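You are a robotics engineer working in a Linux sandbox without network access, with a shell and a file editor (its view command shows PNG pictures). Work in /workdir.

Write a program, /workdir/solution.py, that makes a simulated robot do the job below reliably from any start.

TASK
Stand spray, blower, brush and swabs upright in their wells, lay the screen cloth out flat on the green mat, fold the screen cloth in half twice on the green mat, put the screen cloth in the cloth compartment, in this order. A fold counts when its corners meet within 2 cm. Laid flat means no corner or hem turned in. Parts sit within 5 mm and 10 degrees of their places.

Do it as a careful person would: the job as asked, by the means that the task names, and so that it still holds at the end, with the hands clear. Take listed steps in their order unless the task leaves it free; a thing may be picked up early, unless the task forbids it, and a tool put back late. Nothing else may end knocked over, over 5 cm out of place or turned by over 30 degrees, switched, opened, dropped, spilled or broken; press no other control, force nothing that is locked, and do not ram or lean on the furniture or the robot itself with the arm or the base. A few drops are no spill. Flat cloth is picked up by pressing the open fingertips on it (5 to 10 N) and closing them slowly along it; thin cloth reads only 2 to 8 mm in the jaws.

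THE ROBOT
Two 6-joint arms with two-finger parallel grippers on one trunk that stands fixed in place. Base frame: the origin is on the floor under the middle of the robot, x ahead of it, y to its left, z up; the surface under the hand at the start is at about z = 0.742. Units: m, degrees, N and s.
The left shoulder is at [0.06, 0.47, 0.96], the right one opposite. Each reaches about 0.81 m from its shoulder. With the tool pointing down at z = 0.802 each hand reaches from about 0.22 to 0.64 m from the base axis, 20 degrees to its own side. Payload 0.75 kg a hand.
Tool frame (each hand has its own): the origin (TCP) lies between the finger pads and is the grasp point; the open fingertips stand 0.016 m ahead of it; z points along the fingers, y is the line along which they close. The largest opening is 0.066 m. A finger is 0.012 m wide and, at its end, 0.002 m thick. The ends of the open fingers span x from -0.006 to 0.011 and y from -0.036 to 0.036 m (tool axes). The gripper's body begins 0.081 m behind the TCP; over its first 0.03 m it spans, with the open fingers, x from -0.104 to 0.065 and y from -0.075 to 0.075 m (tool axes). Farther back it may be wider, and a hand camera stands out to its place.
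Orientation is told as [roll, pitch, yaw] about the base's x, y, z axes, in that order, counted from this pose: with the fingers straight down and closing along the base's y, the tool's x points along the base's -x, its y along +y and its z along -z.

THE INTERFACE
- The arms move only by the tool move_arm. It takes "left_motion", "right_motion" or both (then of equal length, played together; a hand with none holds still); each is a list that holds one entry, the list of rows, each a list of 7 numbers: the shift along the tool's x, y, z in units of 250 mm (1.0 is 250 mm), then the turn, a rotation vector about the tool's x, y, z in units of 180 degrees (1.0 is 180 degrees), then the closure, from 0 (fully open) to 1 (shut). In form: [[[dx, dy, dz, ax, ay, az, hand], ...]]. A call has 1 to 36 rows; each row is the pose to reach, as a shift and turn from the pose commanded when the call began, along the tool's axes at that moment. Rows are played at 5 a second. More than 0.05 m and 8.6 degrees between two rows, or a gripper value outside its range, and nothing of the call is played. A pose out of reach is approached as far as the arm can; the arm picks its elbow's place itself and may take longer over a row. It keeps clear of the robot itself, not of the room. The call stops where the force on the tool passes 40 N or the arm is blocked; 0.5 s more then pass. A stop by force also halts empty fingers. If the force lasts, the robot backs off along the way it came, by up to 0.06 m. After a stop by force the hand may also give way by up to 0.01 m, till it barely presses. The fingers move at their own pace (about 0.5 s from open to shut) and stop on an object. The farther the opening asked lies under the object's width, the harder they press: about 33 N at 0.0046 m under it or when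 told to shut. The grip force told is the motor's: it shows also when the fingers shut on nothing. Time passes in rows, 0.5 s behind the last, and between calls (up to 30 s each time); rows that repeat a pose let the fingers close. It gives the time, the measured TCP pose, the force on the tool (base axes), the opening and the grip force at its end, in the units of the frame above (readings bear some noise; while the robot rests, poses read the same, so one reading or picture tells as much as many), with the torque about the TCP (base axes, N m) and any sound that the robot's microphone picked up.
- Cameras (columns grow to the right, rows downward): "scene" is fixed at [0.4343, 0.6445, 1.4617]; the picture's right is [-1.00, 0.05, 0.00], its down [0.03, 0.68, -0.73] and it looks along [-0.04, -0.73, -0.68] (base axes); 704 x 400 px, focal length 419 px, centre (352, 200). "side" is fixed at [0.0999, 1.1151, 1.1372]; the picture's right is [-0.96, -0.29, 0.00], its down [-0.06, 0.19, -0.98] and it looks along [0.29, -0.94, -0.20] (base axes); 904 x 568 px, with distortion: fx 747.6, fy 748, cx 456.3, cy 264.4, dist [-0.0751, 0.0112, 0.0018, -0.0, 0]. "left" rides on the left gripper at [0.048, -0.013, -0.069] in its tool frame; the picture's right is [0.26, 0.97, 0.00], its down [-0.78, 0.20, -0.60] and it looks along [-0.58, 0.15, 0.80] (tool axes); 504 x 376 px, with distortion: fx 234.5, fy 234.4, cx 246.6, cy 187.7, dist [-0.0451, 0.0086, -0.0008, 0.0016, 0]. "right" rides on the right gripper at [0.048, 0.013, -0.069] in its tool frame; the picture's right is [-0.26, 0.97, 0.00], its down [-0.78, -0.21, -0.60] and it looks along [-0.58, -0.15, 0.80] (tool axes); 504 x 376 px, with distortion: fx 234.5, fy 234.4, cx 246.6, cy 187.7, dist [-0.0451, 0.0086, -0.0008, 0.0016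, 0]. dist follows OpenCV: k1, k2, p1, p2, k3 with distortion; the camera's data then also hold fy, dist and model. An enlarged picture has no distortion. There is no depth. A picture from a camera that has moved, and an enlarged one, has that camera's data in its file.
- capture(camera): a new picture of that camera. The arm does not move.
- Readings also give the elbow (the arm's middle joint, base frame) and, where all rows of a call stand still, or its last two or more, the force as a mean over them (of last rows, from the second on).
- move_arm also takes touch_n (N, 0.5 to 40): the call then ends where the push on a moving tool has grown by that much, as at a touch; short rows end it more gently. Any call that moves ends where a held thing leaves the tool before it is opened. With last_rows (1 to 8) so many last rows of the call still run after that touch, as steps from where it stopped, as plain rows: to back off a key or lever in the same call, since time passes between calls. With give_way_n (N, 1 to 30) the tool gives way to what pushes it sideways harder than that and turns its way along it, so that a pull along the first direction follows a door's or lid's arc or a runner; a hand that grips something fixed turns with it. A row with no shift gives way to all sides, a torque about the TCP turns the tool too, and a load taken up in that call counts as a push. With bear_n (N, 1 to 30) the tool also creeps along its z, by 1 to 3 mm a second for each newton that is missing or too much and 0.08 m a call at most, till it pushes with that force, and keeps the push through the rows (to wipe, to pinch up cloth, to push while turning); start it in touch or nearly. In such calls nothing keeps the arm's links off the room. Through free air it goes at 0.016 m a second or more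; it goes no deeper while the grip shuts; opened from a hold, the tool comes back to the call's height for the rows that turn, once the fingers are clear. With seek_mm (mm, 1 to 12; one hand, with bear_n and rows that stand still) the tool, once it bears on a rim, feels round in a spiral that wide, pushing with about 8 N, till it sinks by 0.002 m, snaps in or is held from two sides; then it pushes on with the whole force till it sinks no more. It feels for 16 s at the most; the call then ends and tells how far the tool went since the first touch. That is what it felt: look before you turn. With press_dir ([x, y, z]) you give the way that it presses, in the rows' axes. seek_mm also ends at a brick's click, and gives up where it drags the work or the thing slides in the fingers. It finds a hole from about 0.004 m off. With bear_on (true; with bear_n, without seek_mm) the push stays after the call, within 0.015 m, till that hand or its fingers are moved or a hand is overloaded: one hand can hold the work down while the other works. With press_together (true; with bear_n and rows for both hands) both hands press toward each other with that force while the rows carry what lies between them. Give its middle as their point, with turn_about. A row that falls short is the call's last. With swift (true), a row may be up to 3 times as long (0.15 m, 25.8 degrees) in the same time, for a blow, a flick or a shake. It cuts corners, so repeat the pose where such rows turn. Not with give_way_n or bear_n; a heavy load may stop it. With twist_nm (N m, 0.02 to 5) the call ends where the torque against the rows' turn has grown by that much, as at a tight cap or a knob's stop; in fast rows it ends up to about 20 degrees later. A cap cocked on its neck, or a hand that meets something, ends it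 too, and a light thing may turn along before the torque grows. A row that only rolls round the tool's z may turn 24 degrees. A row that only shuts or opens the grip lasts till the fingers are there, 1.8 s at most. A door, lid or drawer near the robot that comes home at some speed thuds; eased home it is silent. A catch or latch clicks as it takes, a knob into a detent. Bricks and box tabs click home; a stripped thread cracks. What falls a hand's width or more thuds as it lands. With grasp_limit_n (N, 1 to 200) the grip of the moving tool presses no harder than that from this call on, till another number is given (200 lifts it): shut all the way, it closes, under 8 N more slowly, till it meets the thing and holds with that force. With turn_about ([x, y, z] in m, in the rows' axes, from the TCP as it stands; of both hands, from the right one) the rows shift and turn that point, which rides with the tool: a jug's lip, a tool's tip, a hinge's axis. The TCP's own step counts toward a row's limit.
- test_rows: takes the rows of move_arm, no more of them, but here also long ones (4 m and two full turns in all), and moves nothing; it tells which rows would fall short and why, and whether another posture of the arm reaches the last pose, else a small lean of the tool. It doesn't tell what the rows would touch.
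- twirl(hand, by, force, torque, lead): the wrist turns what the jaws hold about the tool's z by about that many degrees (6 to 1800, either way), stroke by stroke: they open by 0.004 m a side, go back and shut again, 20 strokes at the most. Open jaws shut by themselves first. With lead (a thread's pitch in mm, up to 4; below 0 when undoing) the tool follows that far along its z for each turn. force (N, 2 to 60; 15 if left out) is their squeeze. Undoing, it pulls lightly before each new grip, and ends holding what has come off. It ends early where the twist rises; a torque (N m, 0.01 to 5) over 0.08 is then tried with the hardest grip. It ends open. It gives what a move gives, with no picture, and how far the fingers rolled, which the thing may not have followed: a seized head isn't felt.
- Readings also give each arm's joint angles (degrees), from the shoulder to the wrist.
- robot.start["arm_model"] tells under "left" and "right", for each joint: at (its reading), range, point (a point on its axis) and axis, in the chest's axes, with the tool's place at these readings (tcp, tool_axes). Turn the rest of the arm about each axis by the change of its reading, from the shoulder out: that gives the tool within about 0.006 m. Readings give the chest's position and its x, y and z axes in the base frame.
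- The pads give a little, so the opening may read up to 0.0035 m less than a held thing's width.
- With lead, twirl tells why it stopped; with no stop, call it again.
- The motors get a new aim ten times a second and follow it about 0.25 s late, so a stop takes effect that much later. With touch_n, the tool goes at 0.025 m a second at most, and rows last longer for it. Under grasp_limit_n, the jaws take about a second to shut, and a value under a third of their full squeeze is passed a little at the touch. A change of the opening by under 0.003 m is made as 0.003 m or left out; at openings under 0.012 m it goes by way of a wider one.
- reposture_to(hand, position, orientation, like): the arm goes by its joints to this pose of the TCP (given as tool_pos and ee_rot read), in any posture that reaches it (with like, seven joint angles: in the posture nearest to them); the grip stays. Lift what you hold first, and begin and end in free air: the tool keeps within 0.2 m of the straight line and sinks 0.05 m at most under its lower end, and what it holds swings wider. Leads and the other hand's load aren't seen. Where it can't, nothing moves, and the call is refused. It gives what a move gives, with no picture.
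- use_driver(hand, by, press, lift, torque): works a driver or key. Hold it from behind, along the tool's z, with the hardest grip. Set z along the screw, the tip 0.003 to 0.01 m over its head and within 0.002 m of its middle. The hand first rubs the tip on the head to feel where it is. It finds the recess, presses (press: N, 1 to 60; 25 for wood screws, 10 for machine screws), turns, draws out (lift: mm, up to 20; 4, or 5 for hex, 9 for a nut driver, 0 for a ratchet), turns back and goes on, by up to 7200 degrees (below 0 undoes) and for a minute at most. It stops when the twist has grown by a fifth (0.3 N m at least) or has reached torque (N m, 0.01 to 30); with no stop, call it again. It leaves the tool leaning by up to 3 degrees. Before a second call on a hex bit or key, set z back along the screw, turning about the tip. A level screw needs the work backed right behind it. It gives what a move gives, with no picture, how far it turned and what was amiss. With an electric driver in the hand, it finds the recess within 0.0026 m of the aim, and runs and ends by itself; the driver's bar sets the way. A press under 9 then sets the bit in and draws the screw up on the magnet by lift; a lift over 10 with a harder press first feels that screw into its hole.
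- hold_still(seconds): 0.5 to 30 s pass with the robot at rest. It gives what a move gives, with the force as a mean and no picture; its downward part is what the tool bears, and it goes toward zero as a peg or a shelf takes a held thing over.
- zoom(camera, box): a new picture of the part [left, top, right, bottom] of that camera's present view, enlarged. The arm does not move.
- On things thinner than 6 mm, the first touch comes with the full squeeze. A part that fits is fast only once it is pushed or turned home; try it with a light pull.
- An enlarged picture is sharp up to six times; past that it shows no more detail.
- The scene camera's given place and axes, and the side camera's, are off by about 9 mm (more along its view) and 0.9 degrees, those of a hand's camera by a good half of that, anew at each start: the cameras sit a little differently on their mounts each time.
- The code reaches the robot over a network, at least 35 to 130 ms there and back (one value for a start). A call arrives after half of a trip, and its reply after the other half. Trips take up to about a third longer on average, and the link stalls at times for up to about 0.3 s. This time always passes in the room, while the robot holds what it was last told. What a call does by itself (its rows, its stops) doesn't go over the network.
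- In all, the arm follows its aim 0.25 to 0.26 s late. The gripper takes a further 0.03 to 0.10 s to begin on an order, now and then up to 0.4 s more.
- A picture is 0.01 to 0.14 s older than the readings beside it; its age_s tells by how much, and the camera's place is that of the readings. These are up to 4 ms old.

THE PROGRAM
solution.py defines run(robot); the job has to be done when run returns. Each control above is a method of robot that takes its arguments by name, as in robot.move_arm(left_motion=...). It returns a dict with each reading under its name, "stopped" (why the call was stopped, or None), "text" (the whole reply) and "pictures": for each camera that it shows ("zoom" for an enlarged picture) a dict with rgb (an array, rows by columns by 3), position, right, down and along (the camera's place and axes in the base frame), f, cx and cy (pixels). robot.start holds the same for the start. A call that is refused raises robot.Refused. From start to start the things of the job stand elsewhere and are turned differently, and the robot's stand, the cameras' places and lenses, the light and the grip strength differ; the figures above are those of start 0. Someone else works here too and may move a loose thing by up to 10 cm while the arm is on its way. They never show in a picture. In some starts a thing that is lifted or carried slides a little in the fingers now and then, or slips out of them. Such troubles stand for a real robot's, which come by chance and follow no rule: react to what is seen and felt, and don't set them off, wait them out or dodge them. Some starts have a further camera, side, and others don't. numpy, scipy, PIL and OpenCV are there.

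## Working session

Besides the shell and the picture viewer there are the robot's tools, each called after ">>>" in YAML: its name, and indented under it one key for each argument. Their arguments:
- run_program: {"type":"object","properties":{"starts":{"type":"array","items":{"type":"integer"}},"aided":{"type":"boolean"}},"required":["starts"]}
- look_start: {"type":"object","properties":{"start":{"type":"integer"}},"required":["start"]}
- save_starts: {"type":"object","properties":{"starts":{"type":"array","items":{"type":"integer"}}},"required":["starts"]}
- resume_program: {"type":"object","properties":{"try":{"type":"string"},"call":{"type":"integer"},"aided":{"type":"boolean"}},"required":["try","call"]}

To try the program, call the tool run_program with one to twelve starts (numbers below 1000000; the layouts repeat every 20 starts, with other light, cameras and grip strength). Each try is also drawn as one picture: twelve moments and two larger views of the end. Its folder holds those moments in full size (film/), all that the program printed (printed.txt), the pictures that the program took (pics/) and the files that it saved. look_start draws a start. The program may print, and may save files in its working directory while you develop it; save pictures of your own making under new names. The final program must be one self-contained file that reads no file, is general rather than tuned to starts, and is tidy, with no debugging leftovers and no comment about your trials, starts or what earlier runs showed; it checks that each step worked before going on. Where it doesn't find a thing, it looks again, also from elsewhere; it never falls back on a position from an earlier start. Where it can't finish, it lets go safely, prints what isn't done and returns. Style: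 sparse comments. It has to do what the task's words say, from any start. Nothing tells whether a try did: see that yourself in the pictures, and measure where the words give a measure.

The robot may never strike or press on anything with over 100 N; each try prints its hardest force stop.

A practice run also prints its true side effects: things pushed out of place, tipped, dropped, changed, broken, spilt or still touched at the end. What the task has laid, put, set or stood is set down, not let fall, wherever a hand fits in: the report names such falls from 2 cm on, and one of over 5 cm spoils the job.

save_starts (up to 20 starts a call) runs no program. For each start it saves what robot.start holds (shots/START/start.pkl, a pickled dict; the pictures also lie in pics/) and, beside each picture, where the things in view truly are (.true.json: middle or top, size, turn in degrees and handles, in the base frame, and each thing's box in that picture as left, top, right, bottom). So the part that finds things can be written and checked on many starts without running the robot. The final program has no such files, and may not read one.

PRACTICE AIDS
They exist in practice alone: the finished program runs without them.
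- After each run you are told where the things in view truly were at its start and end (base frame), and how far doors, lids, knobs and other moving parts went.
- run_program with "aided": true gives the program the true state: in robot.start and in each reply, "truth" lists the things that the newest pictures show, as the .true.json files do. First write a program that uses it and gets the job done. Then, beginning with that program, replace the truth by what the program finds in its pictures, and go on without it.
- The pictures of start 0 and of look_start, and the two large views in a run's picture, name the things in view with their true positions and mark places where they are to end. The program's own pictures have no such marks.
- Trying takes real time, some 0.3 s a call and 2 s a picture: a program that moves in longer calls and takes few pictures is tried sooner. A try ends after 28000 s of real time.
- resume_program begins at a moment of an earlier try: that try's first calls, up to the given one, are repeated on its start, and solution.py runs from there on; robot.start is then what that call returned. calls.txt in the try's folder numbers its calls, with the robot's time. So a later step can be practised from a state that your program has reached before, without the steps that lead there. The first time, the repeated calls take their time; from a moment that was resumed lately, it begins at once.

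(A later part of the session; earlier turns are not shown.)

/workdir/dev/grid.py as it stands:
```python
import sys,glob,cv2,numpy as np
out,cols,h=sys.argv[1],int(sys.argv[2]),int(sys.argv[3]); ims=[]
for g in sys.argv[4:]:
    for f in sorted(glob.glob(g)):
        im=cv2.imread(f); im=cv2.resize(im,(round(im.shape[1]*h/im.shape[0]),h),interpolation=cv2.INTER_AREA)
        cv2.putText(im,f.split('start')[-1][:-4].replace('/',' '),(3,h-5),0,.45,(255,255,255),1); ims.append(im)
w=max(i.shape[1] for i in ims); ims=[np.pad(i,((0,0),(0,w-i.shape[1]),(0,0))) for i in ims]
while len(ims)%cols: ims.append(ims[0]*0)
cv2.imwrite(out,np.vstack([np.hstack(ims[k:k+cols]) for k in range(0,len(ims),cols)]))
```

```bash
cd /workdir; cat runs/051_start32/log.txt | cut -c1-260 | grep -v n01;  python3 dev/grid.py tmp/m1.png 4 220 'runs/051_start32/s?*.png'
```

```text
can [np.True_, np.True_]
s1 [[457.0, 57.0, 746.0], [463.0, -236.0, 743.0], [458.0, -241.0, 743.0], [455.0, 54.0, 744.0]] STRIP [2, 3, 2]=4 [-5, -5, 0]=7 [0.0045, 0.0021]
pinched [('left', 0.0018), ('right', 0.0019)]
can [[1], [1]]
s2 [[425.0, 85.0, 760.0], [430.0, -197.0, 770.0], [418.0, -208.0, 771.0], [426.0, 78.0, 756.0]]  [0.0018, 0.0019]
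can [[1, 1, 1], [1, 1, 0]]
s3 [[356.0, 7.0, 756.0], [373.0, -152.0, 761.0], [348.0, -138.0, 761.0], [345.0, 4.0, 758.0]]  [0.0018, 0.0019]
can [[0, 1], [0, 0]]
s4 [[340.0, -41.0, 763.0], [335.0, -48.0, 768.0], [313.0, -47.0, 782.0], [336.0, -42.0, 766.0]] PACKET max 33 [[9, 4, 21], [4, -3, 26], [-18, -2, 40], [5, 3, 24]] top 168 [0.0018, 0.0019]
can [[0, 1, 1, 0], [0, 0, 0, 0]]
   [388] move_arm stopped: stopped in row 15 (left hand): the force on the tool passed its limit at 40 N (the readings are from after the stop); the commanded pose is now the measured one
   [388] move_arm note: left hand out of reach, approached as far as the arm can: row 14 (row 14: joint 2 at its end (1 is at the shoulder); short by 0.006 m and 0.0 degrees)
Traceback (most recent call last):
  File "solution.py", line 2224, in run
    go([lay(y0, ell + .005, 0), lay(y0 - .04, ell - .025, 15), lay(y0 - ell + .02, .04, 60), lay(y0 - ell - .01, .012, 80)]); shot(rig, 's5', [x, y0 - .07], .12, .08)
    ~~^^^^^^^^^^^^^^^^^^^^^^^^^^^^^^^^^^^^^^^^^^^^^^^^^^^^^^^^^^^^^^^^^^^^^^^^^^^^^^^^^^^^^^^^^^^^^^^^^^^^^^^^^^^^^^^^^^^^^^
  File "solution.py", line 2215, in go
    log('can', [[int(arms[s].can(p[s])) for p in steps] for s in HANDS]); F.carry(speed, **{s: [p[s] for p in steps] for s in HANDS})
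                                                                          ~~~~~~~^^^^^^^^^^^^^^^^^^^^^^^^^^^^^^^^^^^^^^^^^^^^^^^^^^^^
  File "solution.py", line 1699, in carry
    raise Lost
<run_path>.Lost
```

View /workdir/tmp/m1.png

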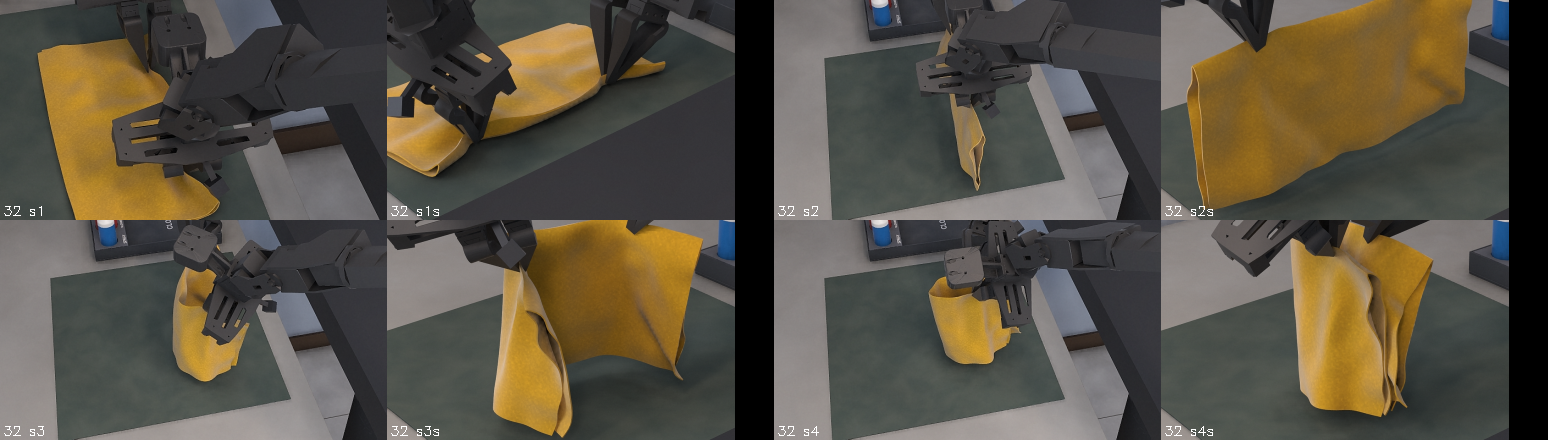

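```bash
cd /workdir; wc -l src/*.py dev/x27.py dev/xlib.py dev/devtools.py; cat src/a_geometry.py src/b_arms.py
```

```text
   201 src/a_geometry.py
   378 src/b_arms.py
   189 src/c_calibration.py
   278 src/d_items.py
   160 src/e_sheet.py
   366 src/f_wells.py
   156 src/g_fingers.py
   174 src/h_spread.py
    95 src/i_folds.py
    48 dev/x27.py
    56 dev/xlib.py
   105 dev/devtools.py
  2206 total
"""Packs a cleaning kit: four upright items into their wells, then the cloth, flattened and folded twice."""
import itertools
from collections import namedtuple

import cv2
import numpy as np
from scipy.ndimage import gaussian_filter, map_coordinates
from scipy.optimize import least_squares
from scipy.spatial import cKDTree
from scipy.spatial.transform import Rotation

HANDS = ("left", "right")
TABLE_Z = 0.740
MAT_Z = 0.742
UP = np.array([0.0, 0.0, 1.0])
POINTING_DOWN = np.diag([-1.0, 1.0, -1.0])
JAW = 0.066
TIP = 0.016


class GiveUp(Exception):
    """A step could not be done."""


class Lost(Exception):
    """A thing is not where it should be, on the table or in a hand."""


# ---------------------------------------------------------------- geometry

def norm(v):
    return np.linalg.norm(v, axis=-1)


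def unit(v):
    v = np.asarray(v, float)
    return v / np.maximum(norm(v), 1e-12)[..., None]


def rotation(vector):
    return cv2.Rodrigues(np.asarray(vector, float))[0]


def turn_between(a, b):
    """Rotation vector, in base axes, that takes orientation a to b."""
    return Rotation.from_matrix(b @ a.T).as_rotvec()


def yawed(degrees):
    return rotation(UP * np.radians(degrees))


def facing(heading, lean=0.0, spin=0.0):
    """Fingers down, rolled by spin, then leaning towards the heading."""
    return yawed(heading) @ rotation([0, -np.radians(lean), 0]) @ yawed(spin) @ POINTING_DOWN


def tilt_of(pose):
    """Rotation vector that takes fingers pointing down to those of the pose."""
    axis = np.cross(-UP, pose[1][:, 2])
    return unit(axis) * np.arctan2(norm(axis), -pose[1][2, 2])


def lean_of(pose):
    return np.degrees(norm(tilt_of(pose)))


def raised(pose, height):
    return pose[0] + height * UP, pose[1]


def tip_of(pose):
    return pose[0] + TIP * pose[1][:, 2]


def bearing(v):
    return np.degrees(np.arctan2(v[1], v[0]))


def towards(degrees):
    return np.array([np.cos(np.radians(degrees)), np.sin(np.radians(degrees))])


def wrap(degrees, period=360.0):
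    return (degrees + period / 2) % period - period / 2


def at(xy, z):
    return np.array([xy[0], xy[1], z], float)


def left_of(v):
    return np.stack([-v[..., 1], v[..., 0]], -1)


def blobs(mask, least=1):
    """Connected parts of a mask, largest first."""
    count, labels, stats, _ = cv2.connectedComponentsWithStats(mask.astype(np.uint8))
    order = 1 + np.argsort(-stats[1:, cv2.CC_STAT_AREA])
    return [labels == k for k in order if stats[k, cv2.CC_STAT_AREA] >= least]


def morph(mask, operation, size):
    kernel = cv2.getStructuringElement(cv2.MORPH_ELLIPSE, (size, size))
    return cv2.morphologyEx(mask.astype(np.uint8), operation, kernel) > 0


def sample(image, pixels, outside=np.nan):
    where = np.moveaxis(np.asarray(pixels)[..., ::-1], -1, 0)
    return map_coordinates(image, where, order=1, cval=outside)


class View:
    """A picture and the pose of the camera that took it."""

    def __init__(self, picture):
        self.rgb, self.cache = picture["rgb"], {}
        self.size = np.array(self.rgb.shape[1::-1])
        self.focal = np.array([picture["f"], picture.get("fy", picture["f"])])
        self.centre = np.array([picture["cx"], picture["cy"]]) - 0.5
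        self.dist = np.asarray(picture.get("dist", np.zeros(5)), float)
        u, _, v = np.linalg.svd(np.array([picture["right"], picture["down"], picture["along"]]).T)
        self.told = (np.array(picture["position"], float), u @ v)
        self.position, self.axes = self.told

    def project(self, points, pose=None):
        position, axes = pose or (self.position, self.axes)
        c = (np.asarray(points) - position) @ axes
        depth = np.maximum(c[..., 2], 1e-4)
        x, y = c[..., 0] / depth, c[..., 1] / depth
        k1, k2, p1, p2, k3 = self.dist
        r = np.minimum(x * x + y * y, 3.0)
        s = 1 + r * (k1 + r * (k2 + r * k3))
        near = r < 3.0
        xd = x * s + near * (2 * p1 * x * y + p2 * (r + 2 * x * x))
        yd = y * s + near * (p1 * (r + 2 * y * y) + 2 * p2 * x * y)
        return np.stack([xd, yd], -1) * self.focal + self.centre

    def rays(self, pixels):
        pixels = np.asarray(pixels, float)
        flat = ((pixels - self.centre) / self.focal).reshape(-1, 1, 2)
        flat = cv2.undistortPoints(flat, np.eye(3), self.dist).reshape(pixels.shape)
        return unit(np.concatenate([flat, np.ones(flat.shape[:-1] + (1,))], -1) @ self.axes.T)

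    def on_plane(self, pixels, z):
        rays = self.rays(pixels)
        return self.position + rays * ((z - self.position[2]) / np.minimum(rays[..., 2:], -1e-3))

    def scale(self, point):
        """Pixels to the metre at this point."""
        return self.focal[0] / norm(point - self.position)

    def inside(self, pixels, margin=0):
        return np.all((pixels >= margin) & (pixels <= self.size - 1 - margin), -1)

    def shows(self, points):
        """Whether points are in the picture and not behind an arm or the camera's own fingers."""
        rays = unit(points - self.position)
        free = self.inside(self.project(points), 2)
        for centre, radius in self.balls:
            free &= rays @ (centre - self.position) < np.sqrt(max(norm(centre - self.position) ** 2 - radius ** 2, 0))
        if self.tool is not None:
            eye, rays = (self.position - self.tool[0]) @ self.tool[1], rays @ self.tool[1]
            depth = (points - self.tool[0]) @ self.tool[1][:, 2]
            for back in np.linspace(0, 0.075, 22):
                p = eye + rays * ((TIP + 0.003 - back - eye[2]) / np.maximum(rays[..., 2:], 0.01))
                beyond = abs(p[..., 1]) - self.gap / 2
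                free &= ((depth < p[..., 2]) | (abs(p[..., 0] - 0.001) > 0.009 + 0.2 * back)
                         | (beyond < -0.0015) | (beyond > 0.008 + 0.6 * back))
        return free

    def logs(self, blur):
        if blur not in self.cache:
            self.cache[blur] = cv2.split(np.log(cv2.GaussianBlur(self.rgb.astype(np.float32), (0, 0), blur) + 3))
        return self.cache[blur]

    def colours(self, blur=0.8):
        """Log brightness and the log ratios red/green and blue/green."""
        red, green, blue = self.logs(blur)
        return (red + green + blue) / 3, red - green, blue - green


class Raster:
    """A grid on a level plane, onto which views are warped. Rows run along x, columns along y."""

    def __init__(self, low, high, step):
        self.low, self.step = np.asarray(low, float), step
        self.shape = tuple(np.ceil((np.asarray(high) - self.low) / step).astype(int))
        self.xy = self.low + np.moveaxis(np.indices(self.shape), 0, -1) * step

    def warp(self, view, image, z, outside=0):
        pixels = view.project(np.dstack([self.xy, np.full(self.shape, z)]))
        pixels = np.clip(pixels, -1e4, 1e4).astype(np.float32)
        return cv2.remap(image.astype(np.float32), pixels, None, cv2.INTER_LINEAR, borderValue=[outside] * 3)

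    def cells(self, xy):
        """Points as (column, row), the order that OpenCV uses."""
        return ((np.asarray(xy)[..., :2] - self.low) / self.step)[..., ::-1]

    def points(self, cells):
        return self.low + np.asarray(cells, float)[..., ::-1] * self.step
# ---------------------------------------------------------------- arms

JOINTS = [0, 1, 3, 4, 5, 6]
# How far each joint trails its aim, by friction and by droop: a fixed part and a part per N m.
FRICTION = np.radians([[0.17, 0.50, 0.48, 0.17, 0.24, 0.20], [0, 0.10, 0, 0, 0, 0]])
DROOP = np.radians([[0, 0.25, 0, 0, 0, 0], [0, 0.17, 0.11, 0.7, 0.38, 0]])
# Error terms of an arm: joint zeros, sag per N m, stand shift, camera shift, camera turn.
ERROR_MEAN = np.r_[np.zeros(6), np.radians([0, 0.04, 0.13, 0, -0.3, 0]), np.zeros(9)]
ERROR_SPREAD = np.r_[np.radians([1, 1, 1, 3, 1.5, 3]), np.radians([0.01, 0.03, 0.05, 0.3, 0.2, 0.1]),
                     [0.003] * 3, [0.005] * 3, np.radians([0.5] * 3)]


class Arm:
    """Kinematics of one arm, with the errors between its readings and its true pose."""

    def __init__(self, side, start):
        model = start["arm_model"][side]
        chest, chest_axes = np.array(start["chest position"]), np.array(start["chest axes"]).T
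        self.side = side
        self.zero = np.radians(model["at"])[JOINTS]
        self.limits = np.radians(model["range"])[JOINTS]
        self.pivots = chest + np.array(model["point"])[JOINTS] @ chest_axes.T
        self.hinges = unit(np.array(model["axis"])[JOINTS] @ chest_axes.T)
        u, _, v = np.linalg.svd(chest_axes @ np.array(model["tool_axes"]).T)
        self.home = (chest + chest_axes @ model["tcp"], u @ v)
        self.shoulder = self.pivots[1]
        self.hand_length = norm(self.home[0] - self.pivots[4])
        self.links = norm(np.diff(self.pivots[[1, 2, 4]], axis=0))
        self.span = self.links.sum()
        upper, lower = unit(np.diff(self.pivots[[1, 2, 4]], axis=0))
        self.straight_elbow = self.zero[2] - np.arccos(upper @ lower)
        position, axes = View(start["pictures"][side]).told
        tcp = np.array(start[side + "_tool_pos"])
        self.mount = (self.home[1].T @ (position - tcp), self.home[1].T @ axes)
        self.errors = ERROR_MEAN.copy()
        self.joints = self.zero.copy()
        self.read(start)
        self.wanted = self.joints.copy()
        self.aim = self.forward(self.joints)[:2]
        self.aim_known = False
        self.goal = self.pose
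        self.closure = float(np.clip(1 - self.gap / JAW, 0, 1))

< truncated lines 285-328 >
...:6]
        return joints - self.errors[6:12] * self.torques(joints)

    def camera(self, tool, errors=None):
        errors = self.errors if errors is None else errors
        return (tool[0] + tool[1] @ (self.mount[0] + errors[15:18]),
                tool[1] @ rotation(errors[18:21]) @ self.mount[1])

    def joints_of(self, view):
        axes = view.told[1] @ self.mount[1].T
        return self.inverse(view.told[0] - axes @ self.mount[0], axes, self.joints)

    def read(self, reply):
        axes = Rotation.from_euler("xyz", reply[self.side + "_ee_rot"], degrees=True).as_matrix() @ POINTING_DOWN
        rough = np.radians(reply[self.side + "_joint angles"])[JOINTS]
        self.joints = self.inverse(np.array(reply[self.side + "_tool_pos"]), axes, rough)
        self.gap = reply[self.side + "_finger_gap"]

    @property
    def pose(self):
        return self.true_pose(self.joints)

    def outward(self, point):
        return bearing(np.asarray(point)[:2] - self.shoulder[:2])

    def can(self, pose):
        """Whether the pose is in reach, clear of the joints' ends and of a straight wrist."""
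        position, axes = pose
        stretch = position - self.hand_length * axes[:, 2] - self.shoulder
        length, (upper, lower) = norm(stretch), self.links
        if not 0.19 < length < self.span - 0.014:
            return False
        rise = np.arcsin(stretch[2] / length)
        raised = rise + np.arccos((upper ** 2 + length ** 2 - lower ** 2) / (2 * upper * length))
        slope = rise - np.arccos((lower ** 2 + length ** 2 - upper ** 2) / (2 * lower * length))
        out = unit(at(stretch, 0))
        forearm = out * np.cos(slope) + UP * np.sin(slope)
        hinge = unit(np.cross(forearm, axes[:, 2]))
        return (raised > np.radians(11) and hinge @ np.cross(UP, out) > -0.5 and hinge @ axes[:, 1] > -0.93
                and np.cos(np.radians(119)) < forearm @ axes[:, 2] < np.cos(np.radians(20)))

    def reach(self, point, yaw=None, least=0, most=70, ahead=0.0):
        """The pose at a point that leans outward no more than it has to, or None."""
        out = self.outward(point)
        for lean in np.arange(least, most + 0.1, 2):
            axes = facing(out, lean, 0 if yaw is None else yaw - out)
            if self.can((point - ahead * axes[:, 2], axes)):
                return point - ahead * axes[:, 2], axes
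        return None

    def level(self, point, yaw):
        """The most upright pose that has both fingertips at the height of the point, or None."""
        for lean in sorted(range(-30, 41, 2), key=abs):
            axes = facing(yaw, lean)
            if self.can((point - TIP * axes[:, 2], axes)):
                return point - TIP * axes[:, 2], axes
        return None

    def bulk(self):
        """Balls, as (centre, radius), that enclose the arm and the hand."""
        tcp, axes = self.pose
        joints = self.forward(self.joints + self.errors[:6])[2][[1, 2, 4]]
        chain = np.vstack([self.shoulder - 0.1 * UP, joints, tcp - 0.12 * axes[:, 2]])
        balls = [(p, 0.07) for a, b in zip(chain, chain[1:]) for p in np.linspace(a, b, 6)]
        return balls + [(tcp + axes @ [x, 0, z], radius) for x, z, radius in (
            (-0.05, -0.13, 0.1), (0.02, -0.11, 0.09), (0.06, -0.075, 0.045), (0, -0.055, 0.03 + self.gap / 2),
            (0, -0.025, 0.02 + self.gap / 2), (0, 0.003, 0.015 + self.gap / 2))]

    def above(self, pose, height):
        """A pose higher up with the same yaw."""
        return self.reach(pose[0] + height * UP, self.yaw(pose)) or (pose[0] + height * UP, pose[1])

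    def yaw(self, pose):
        return bearing(-(rotation(-tilt_of(pose)) @ pose[1])[:, 0])

    def blend(self, a, b, part):
        """Orientation between two poses; the roll goes the way round that the wrist allows."""
        def split(pose):
            out = self.outward(pose[0])
            return np.r_[tilt_of(pose), out + wrap(self.yaw(pose) - out)]
        mixed = split(a) * (1 - part) + split(b) * part
        return rotation(mixed[:3]) @ facing(mixed[3])

    def line(self, start, end, count):
        return [(start[0] + (end[0] - start[0]) * k / count, self.blend(start, end, k / count))
                for k in range(1, count + 1)]

    def rows_needed(self, start, end, speed):
        path = [start] + self.line(start, end, 4)
        turn = sum(norm(turn_between(a[1], b[1])) for a, b in zip(path, path[1:]))
        return max(1, int(np.ceil(max(norm(end[0] - start[0]) / (speed / 5), np.degrees(turn) / 6.5))))


class Rig:
    """The robot, moved and looked through in true coordinates."""

    def __init__(self, robot):
        self.robot = robot
        self.arms = {side: Arm(side, robot.start) for side in HANDS}
        self.scene = View(robot.start["pictures"]["scene"]).told
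        self.reply = robot.start

    def take(self, reply):
        self.reply = reply
        for arm in self.arms.values():
            arm.read(reply)
        return reply

    def send(self, plans, **options):
        """Plays lists of (joint aims, closure). Gives the reason of a stop, or None."""
        rows = {side: [(*self.arms[side].forward(q)[:2], closure) for q, closure in plan]
                for side, plan in plans.items()}
        last = {side: self.arms[side].aim for side in plans}
        steps = []
        for row in zip(*rows.values()):
            row = dict(zip(rows, row))
            turns = {side: turn_between(last[side][1], row[side][1]) for side in row}
            longest = max(max(norm(row[s][0] - last[s][0]) / 0.049, norm(turns[s]) / 0.147) for s in row)
            parts = 1 + int(longest / (3 if options.get("swift") else 1))
            for part in np.arange(1, parts + 1) / parts:
                steps.append({s: (last[s][0] + (row[s][0] - last[s][0]) * part,
                                  rotation(turns[s] * part) @ last[s][1], row[s][2]) for s in row})
            last = row
        for chunk in np.array_split(np.arange(len(steps)), -(-len(steps) // 36)):
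            motions = {}
            for side in plans:
                origin, axes = self.arms[side].aim
                motions[side + "_motion"] = [[
                    [*map(float, axes.T @ (p - origin) / 0.25), *map(float, axes.T @ turn_between(axes, r) / np.pi),
                     float(np.clip(closure, 0, 1))] for p, r, closure in (steps[k][side] for k in chunk)]]
            stopped = self.take(self.robot.move_arm(**motions, **options))["stopped"]
            for side in plans:
                arm = self.arms[side]
                arm.aim, arm.closure = steps[chunk[-1]][side][:2], steps[chunk[-1]][side][2]
                if stopped:
                    arm.aim, arm.goal, arm.wanted = arm.forward(arm.joints)[:2], arm.pose, arm.joints
                    arm.aim_known = False
            if stopped:
                return stopped
        return None

    def follow(self, paths, closures=None, relax=True, **options):
        """Follows equally long lists of true poses, leading each joint by its friction."""
        plans = {}
        for side, path in paths.items():
            arm = self.arms[side]
            joints, ways = [arm.wanted], [np.zeros(6)]
            for pose in path:
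                joints.append(arm.joints_for(pose, joints[-1]))
                ways.append(np.clip(ways[-1] + (joints[-1] - joints[-2]) / np.radians(0.3), -1, 1))
            shut = np.broadcast_to((closures or {}).get(side, arm.closure), len(path))
            plans[side] = [(arm.servo_aim(q, way), c) for q, way, c in zip(joints[1:], ways[1:], shut)]
            if relax:
                plans[side] += [plans[side][-1]] * 2 + [(arm.servo_aim(joints[-1], 0), shut[-1])]
            arm.goal, arm.wanted = path[-1], joints[-1]
        return self.send(plans, **options)

    def move(self, speed=0.17, closures=None, relax=True, **routes):
        """Goes in straight lines through a pose, or a list of poses, for each hand given."""
        routes = {side: route if isinstance(route, list) else [route] for side, route in routes.items()}
        paths = {side: [self.arms[side].goal] for side in routes}
        for side in routes:
            arm = self.arms[side]
            if not arm.aim_known and arm.goal[0][2] > TABLE_Z + 0.04:
                self.synchronise(side)
        for leg in zip(*routes.values()):
            count = max(self.arms[side].rows_needed(paths[side][-1], end, speed) for side, end in zip(routes, leg))
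            for side, end in zip(routes, leg):
                paths[side] += self.arms[side].line(paths[side][-1], end, count)
        stopped = self.follow({side: path[1:] for side, path in paths.items()}, closures, relax)
        for side in routes:
            arm = self.arms[side]
            if abs(arm.wanted - arm.joints).max() > np.radians(2.5) or norm(arm.pose[0] - arm.goal[0]) > 0.009:
                arm.aim_known = False
        return stopped

    def settle(self, *sides, within=0.0012):
        """Nudges the joints until the tools are at their goals."""
        extra = {side: np.zeros(6) for side in sides}
        for side in sides:
            if not self.arms[side].aim_known and self.arms[side].goal[0][2] > TABLE_Z + 0.04:
                self.synchronise(side)
        for _ in range(4):
            plans = {}
            for side in sides:
                arm = self.arms[side]
                miss = arm.wanted - arm.joints
                if norm(arm.pose[0] - arm.goal[0]) > within or norm(miss) > np.radians(1.0):
                    extra[side] = np.where(extra[side] * miss > 0, extra[side], 0) + 0.7 * miss.clip(-0.02, 0.02)
                    push = arm.servo_aim(arm.wanted + extra[side], 0.9 * np.tanh(miss / np.radians(0.04)))
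                    plans[side] = [(push, arm.closure)] * 3 + [(arm.servo_aim(arm.wanted, 0), arm.closure)]
            if not plans or self.send(plans):
                return

    def home_in(self, side, poses):
        """Goes through poses that lie close together, adding at each what the joints fell short by before."""
        arm, way, extra = self.arms[side], np.zeros(6), np.zeros(6)
        for pose in poses:
            joints = arm.joints_for(pose, arm.wanted)
            way = np.clip(way + (joints - arm.wanted) / np.radians(0.3), -1, 1)
            arm.goal, arm.wanted = pose, joints
            if self.send({side: [(arm.servo_aim(joints + extra, way), arm.closure)] * 2}):
                raise Lost
            extra += 0.7 * (joints - arm.joints).clip(-0.01, 0.01)
            log("  home", ((arm.pose[0] - pose[0]) * 1000).round(1), np.degrees(arm.joints - joints).round(2))

    def synchronise(self, side):
        """Makes the controller's aim known again; only in free air."""
        arm = self.arms[side]
        position, axes = arm.forward(arm.servo_aim(arm.wanted, 0))[:2]
        angles = Rotation.from_matrix(axes @ POINTING_DOWN).as_euler("xyz", degrees=True)
        like = np.zeros(7)
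        like[JOINTS] = np.degrees(arm.wanted)
        try:
            self.take(self.robot.reposture_to(hand=side, position=position.tolist(), orientation=angles.tolist(),
                                              like=like.tolist()))
            arm.aim, arm.aim_known = (position, axes), True
        except self.robot.Refused:
            pass

    def jaws(self, openings, rows=2, **options):
        """Sets the opening, in metres, of each hand given."""
        plans = {}
        for side, opening in openings.items():
            arm = self.arms[side]
            still = arm.inverse(*arm.aim, arm.wanted)
            plans[side] = [(still, closure) for closure in np.linspace(arm.closure, 1 - opening / JAW, rows + 1)[1:]]
        return self.send(plans, **options)

    def press(self, side, force, opening=None, rows=3, way=-UP, **options):
        """Bears with a force, straight down unless told otherwise, and may close the fingers meanwhile."""
        arm = self.arms[side]
        opening = JAW * (1 - arm.closure) if opening is None else opening
        aim = arm.aim
        stopped = self.jaws({side: opening}, rows, bear_n=force, press_dir=(way @ aim[1]).tolist(), **options)
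        if not stopped:
            arm.aim = (aim[0] + way * (way @ (arm.forward(arm.joints)[0] - aim[0])), aim[1])
        arm.goal, arm.wanted, arm.aim_known = arm.pose, arm.joints, False
        return stopped

    def look(self, camera, box=None):
        if box is None:
            view = View(self.robot.capture(camera=camera)["pictures"][camera])
        else:
            view = View(self.robot.zoom(camera=camera, box=[int(v) for v in box])["pictures"]["zoom"])
        view.camera, view.tool = camera, None
        view.balls = [ball for side in HANDS if side != camera for ball in self.arms[side].bulk()]
        if camera == "scene":
            view.position, view.axes = self.scene
        else:
            arm = self.arms[camera]
            view.joints, view.gap = arm.joints_of(view), arm.gap
            view.tool = arm.true_pose(view.joints)
            view.position, view.axes = arm.camera(view.tool)
        return view

    def look_at(self, camera, points, margin=1.15):
        """An enlarged picture that takes in these points."""
        frame = View(self.robot.start["pictures"][camera])
        pose = self.scene if camera == "scene" else self.arms[camera].camera(self.arms[camera].pose)
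        pixels = np.clip(frame.project(points, pose), 0, frame.size)
        low, high = pixels.min(0), pixels.max(0)
        half = frame.size / 2 * np.clip(((high - low) * margin / frame.size).max(), 1 / 6, 1)
        middle = np.clip((low + high) / 2, half, frame.size - half)
        if half[0] > 0.45 * frame.size[0]:
            return self.look(camera)
        return self.look(camera, np.round(np.r_[middle - half, middle + half]))

    def lift(self, *sides, height=0.87):
        """Raises those hands straight up that are lower than this."""
        low = {side: self.arms[side].goal for side in sides if self.arms[side].goal[0][2] < height - 0.01}
        if low:
            self.move(relax=False, **{side: [(pose[0] + 0.03 * UP, pose[1]), self.arms[side].above(pose, max(height - pose[0][2], 0.03))]
                                      for side, pose in low.items()})

    def vantage(self, side, target, distance):
        """A pose from which the hand's camera sees the target between the open fingers."""
        arm = self.arms[side]
        for lean in range(0, 62, 3):
            axes = facing(arm.outward(target), lean)
            pose = (target - axes @ (arm.mount[0] + distance * unit([-0.42, 0, 1])), axes)
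            if arm.can(pose):
                return pose
        return self.parked(side)

    def parked(self, side):
        arm = self.arms[side]
        out = 12.0 if side == "left" else 0.0
        return at(arm.shoulder[:2] + 0.27 * towards(out), 1.03), facing(out)

    def park(self, *sides):
        self.move(speed=0.22, **{side: self.parked(side) for side in sides or HANDS})
```

```bash
cd /workdir; cat src/g_fingers.py src/i_folds.py
```

```text
# ---------------------------------------------------------------- taking and putting down cloth

PINCH = 0.046
PINCH_DEPTH = 0.027
PINCH_FORCE = 7
EMPTY = 0.0006
SIGN = {"left": 1, "right": -1}

Grip = namedtuple("Grip", "cost pose way")


def other_than(side):
    return HANDS[side == "left"]


class Fingers:
    """The two hands as they take, carry and put down cloth."""

    def __init__(self, rig, obstacles):
        self.rig, self.arms, self.obstacles = rig, rig.arms, obstacles
        self.misses = 0

    def holding(self):
        return [side for side in HANDS if self.arms[side].closure > 0.9]

    def tip(self, side):
        return tip_of(self.arms[side].pose)

    def pose(self, side, point, yaw):
        """The pose with the fingertips at this point."""
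        pose = self.arms[side].reach(point, yaw, ahead=TIP)
        if pose is None:
            raise Lost
        return pose

    def choose(self, side, hems, keys=(), swings=(0, 20, -20, 40, -40), opening=PINCH, depth=PINCH_DEPTH):
        """The best grip on one of these hems from which the keys, as (point, turn), can be reached; or None."""
        arm, grips = self.arms[side], []
        for (cost, point, way), swing, turn in itertools.product(hems, swings, (90, -90)):
            closing = bearing(way) + swing
            middle = point + way * depth - towards(closing) * opening / 2
            pose = arm.level(at(middle, CLOTH_Z), closing + turn)
            if pose is None or middle[0] < 0.262 or room([pose, raised(pose, 0.05)], opening, self.obstacles) < 0.006:
                continue
            route = [pose, arm.reach(pose[0] + 0.12 * UP, closing + turn)]
            route += [arm.reach(key, closing + turn + more, ahead=TIP) for key, more in keys]
            if all(route):
                rolls = np.array([wrap(arm.yaw(step) - arm.outward(step[0])) for step in route])
                if abs(np.diff(rolls)).max() < 170:
                    grips.append(Grip(cost + abs(swing) / 20 + lean_of(pose) / 20 + abs(rolls).max() / 120, pose, towards(closing)))
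        return min(grips, key=lambda grip: grip.cost, default=None)

    def touch(self, sheet, poses, opening=PINCH, height=0.002, reach=0.01):
        """Checks from close by where the cloth is, and presses the open fingertips on it."""
        rig = self.rig
        rig.move(speed=0.22, closures=dict.fromkeys(poses, 1 - opening / JAW),
                 **{side: self.arms[side].above(pose, 0.12) for side, pose in poses.items()})
        if sheet:
            poses = {side: (pose[0] + at(sheet.shift_in(rig.look(side), tip_of(pose)[:2], reach), 0), pose[1])
                     for side, pose in poses.items()}
        stopped = rig.move(speed=0.14, **{side: raised(pose, height + 0.02) for side, pose in poses.items()})
        rig.settle(*poses, within=0.0015)
        if stopped or any(norm(self.arms[side].pose[0] - self.arms[side].goal[0]) > 0.008 for side in poses):
            raise Lost
        rig.move(speed=0.06, relax=False, **{side: raised(pose, height) for side, pose in poses.items()})
        for side in poses:
            rig.press(side, PINCH_FORCE, bear_on=True)

    def missed(self, sides):
        """Takes the push off these shut hands, and tells which of them are empty."""
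        goals = {side: self.arms[side].goal for side in sides}
        for height in (0.004, 0.018):
            self.rig.move(speed=0.06, **{side: raised(goal, height) for side, goal in goals.items()})
        log("pinched", [(side, self.arms[side].gap) for side in sides])
        return [side for side in sides if self.arms[side].gap < EMPTY]

    def pinch(self, sheet, grips, opening=PINCH, height=0.002, tries=3):
        """Pinches the cloth up. A hand that misses tries again farther in."""
        self.misses += 1
        for attempt in range(tries):
            self.touch(sheet, {side: (grip.pose[0] + at(grip.way, 0) * 0.004 * attempt, grip.pose[1])
                               for side, grip in grips.items()}, opening, height, 0.03 if attempt else 0.01)
            for side in grips:
                for rows in (6, 2, 2):
                    if not self.rig.press(side, PINCH_FORCE, 0.0, rows=rows):
                        break
            grips = {side: grips[side] for side in self.missed(grips)}
            if not grips:
                self.misses = 0
                return
        raise Lost

    def scoop(self, sheet, point, way, keys, opening=PINCH):
        """Takes all layers at an edge with the right hand: one finger stays on them, the other sweeps in."""
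        arm = self.arms["right"]
        grip = self.choose("right", [(0, point, way)], keys, (0,), opening, opening - 0.006)
        if grip is None:
            raise Lost
        axes = rotation(np.radians(-3) * at(left_of(way), 0)) @ grip.pose[1]
        self.touch(sheet, {"right": (tip_of(grip.pose) - TIP * axes[:, 2], axes)}, opening)
        position, axes = arm.aim
        plan = [(arm.inverse(position + at(way, 0) * opening / 2 * part, axes, arm.wanted), arm.closure + (1 - arm.closure) * part)
                for part in np.arange(1, 9) / 8]
        if self.rig.send({"right": plan}, bear_n=PINCH_FORCE, press_dir=(-UP @ axes).tolist()):
            self.rig.press("right", PINCH_FORCE, 0.0, rows=2)
        arm.aim = (at(arm.aim[0], arm.forward(arm.joints)[0][2]), arm.aim[1])
        arm.goal, arm.wanted, arm.aim_known = arm.pose, arm.joints, False
        if self.missed(["right"]):
            raise Lost
        return arm.yaw(grip.pose)

    def carry(self, speed, **routes):
        stopped = self.rig.move(speed=speed, **routes)
        if stopped or any(self.arms[side].gap < EMPTY for side in routes):
            raise Lost

    def release(self, *sides, opening=0.03):
        if sides:
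            self.rig.jaws(dict.fromkeys(sides, opening), rows=3)
            self.rig.lift(*sides)

    def smooth(self, ways, opening=0.03):
        """Lets go of hems that were carried over, and strokes them out along these ways with the rear finger."""
        self.rig.jaws(dict.fromkeys(ways, opening), rows=3)
        strokes = {}
        for side, way in ways.items():
            arm = self.arms[side]
            position, axes = arm.goal
            rear = -opening / 2 * axes[:, 1] * np.sign(axes[:2, 1] @ way)
            strokes[side] = [self.pose(side, at(tip_of(arm.goal)[:2] + way * length, MAT_Z + WIPE[0] + abs(rear[2])), arm.yaw(arm.goal))
                             for length in (-0.004, WIPE[1])]
        self.rig.move(speed=0.05, **{side: stroke[0] for side, stroke in strokes.items()})
        self.rig.settle(*ways, within=0.001)
        self.rig.move(speed=0.05, **{side: stroke[1] for side, stroke in strokes.items()})
        log("stroked", [(self.tip(side) - tip_of(strokes[side][1])) * 1000 for side in ways], [lean_of(self.arms[side].goal) for side in ways])
        if WIPE[2]:
            for side in ways:
                self.rig.press(side, WIPE[2], rows=6)
        self.rig.lift(*ways)

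    def put_down(self):
        """Lays down whatever still hangs from a hand, and lifts both hands clear."""
        self.release(*[side for side in self.holding() if self.arms[side].gap < EMPTY])
        sides = self.holding()
        high = [side for side in sides if self.tip(side)[2] > MAT_Z + 0.04]
        if len(sides) == 1 and high:
            self.rig.park(other_than(sides[0]))
        routes = {side: self.arms[side].reach(np.array([0.5, SIGN[side] * 0.08 - 0.03, MAT_Z + 0.015]),
                                              self.arms[side].yaw(self.arms[side].goal), ahead=TIP) for side in high}
        if routes and all(routes.values()):
            self.rig.move(**routes)
        self.release(*sides)
        self.rig.lift(*HANDS)


WIPE = [0.003, 0.045, 0]
# ---------------------------------------------------------------- folding and stowing the cloth

HALF = CLOTH / 2
TENT = 0.04
ROUNDS = 30
# First fold: the fingertips' x from the mat's middle and their height. Second fold: parts of the way and heights.
SPINE_HANG = (0.0, 0.157)
SPINE_LAY = [(0.07, 0.147), (0.02, 0.122), (-0.087, 0.04), (-0.127, 0.012)]
ARC = [(0.1, 0.04), (0.42, 0.11), (0.58, 0.11), (0.93, 0.045), (1.0, 0.025)]


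def arc(start, end):
    return [at(start + (end - start) * part, MAT_Z + height) for part, height in ARC]


class Folder(Spreader):
    """Spreads the cloth, folds it from far to near and from right to left, and slides it into the case."""

    def __init__(self, fingers, mat, packer):
        super().__init__(fingers, mat)
        self.packer, self.folds = packer, -1

    def lies_as(self, sheet, depth, width, within):
        """Whether the cloth lies on the mat, square to it, as a rectangle of this size."""
        log("misfit", depth, width, np.round(sheet.misfit(depth, width), 4), round(sheet.box.yaw, 1))
        return ((np.array(sheet.misfit(depth, width)) < within).all() and abs(sheet.box.yaw) < 15
                and (abs(self.mat.local(sheet.box.corners())) < self.mat.size / 2).all())

    def fold_first(self, sheet):
        """Pinches the cloth up at the middles of its sides, so that it hangs doubled, and lays it down so."""
        grips = {}
        for side, (near, far) in zip(HANDS[::-1], sheet.corners().swapaxes(0, 1)):
            middle = (near + far) / 2 - SIGN[side] * 0.014 * sheet.box.axes[1]
            grips[side] = self.fingers.choose(side, [(0, middle, unit(far - near))], (), (0,), TENT, TENT / 2)
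        if not all(grips.values()):
            return self.step(sheet)
        self.fingers.pinch(sheet, grips, TENT, tries=1)
        self.folds = 1
        self.hang_and_lay(self.mat.yaw - sheet.box.yaw, SPINE_HANG, SPINE_LAY)

    def fold_second(self, strip):
        start, end = strip.corners().mean(0)
        way = unit(end - start)
        self.rig.park("left")
        yaw = self.fingers.scoop(strip, start, way, [(point, 0) for point in arc(start, end)])
        self.folds, tip = 2, self.fingers.tip("right")[:2]
        log("second", start, tip, end, self.rig.arms["right"].gap)
        end = end - way * ((tip - start) @ way + SHORT[0])
        self.fingers.carry(0.1, right=[self.fingers.pose("right", point, yaw) for point in arc(tip, end)])
        self.fingers.release("right", opening=0.045)
        self.around, self.trail = end - 0.03 * way, unit([1, 1])

    def stow(self, packet):
        self.packer.find_case()
        case, (start, end) = self.packer.case, packet.corners().mean(0)
        way = unit(end - start)
        turn = case.yaw + 90 - bearing(way)

        def keys(depth):
            last = -norm(end - start) / 2 + depth + 0.015
            points = [(case.point([COMPARTMENT[0], y]), z) for y, z in ((0.255, 0.82), (0.125, 0.83), (0.015, 0.83), (last, 0.8), (last, 0.77))]
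            return [(at(start + depth * way, 0.78), 0)] + [(at(xy, z), turn) for xy, z in points]

        yaw = self.fingers.scoop(packet, start, way, keys(0.04))
        depth = (self.fingers.tip("right")[:2] - start) @ way
        log("stow", start, depth, self.rig.arms["right"].gap)
        self.around = case.point(COMPARTMENT)
        self.fingers.carry(0.09, right=[self.fingers.pose("right", point, yaw + more) for point, more in keys(depth)])
        self.fingers.release("right", opening=0.04)
        packet = see_cloth(self.rig, self.around, ["right"], 0.3, FLOOR_Z + 0.005)
        note("stowed", self.rig, packet)
        log("off", case.local(packet.box.centre) - COMPARTMENT, packet.box.yaw - case.yaw, packet.misfit(HALF, HALF))
        return True

    def work(self):
        for _ in range(ROUNDS):
            sheet = self.look()
            try:
                if self.folds == 2 and self.lies_as(sheet, HALF, HALF, 0.03):
                    if self.stow(sheet):
                        return
                elif self.folds == 1 and self.lies_as(sheet, HALF, CLOTH, 0.025):
                    self.fold_second(sheet)
                elif self.lies_as(sheet, CLOTH, CLOTH, (0.009, 0.0105)):
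                    self.fold_first(sheet)
                else:
                    self.folds = 0
                    self.step(sheet)
            except Lost:
                log("LOST", [line.strip() for line in traceback.format_exc().split("\n") if "File" in line][-3:])
            self.fingers.put_down()
        raise GiveUp("the cloth could not be folded")


SHORT = [0.016]
```

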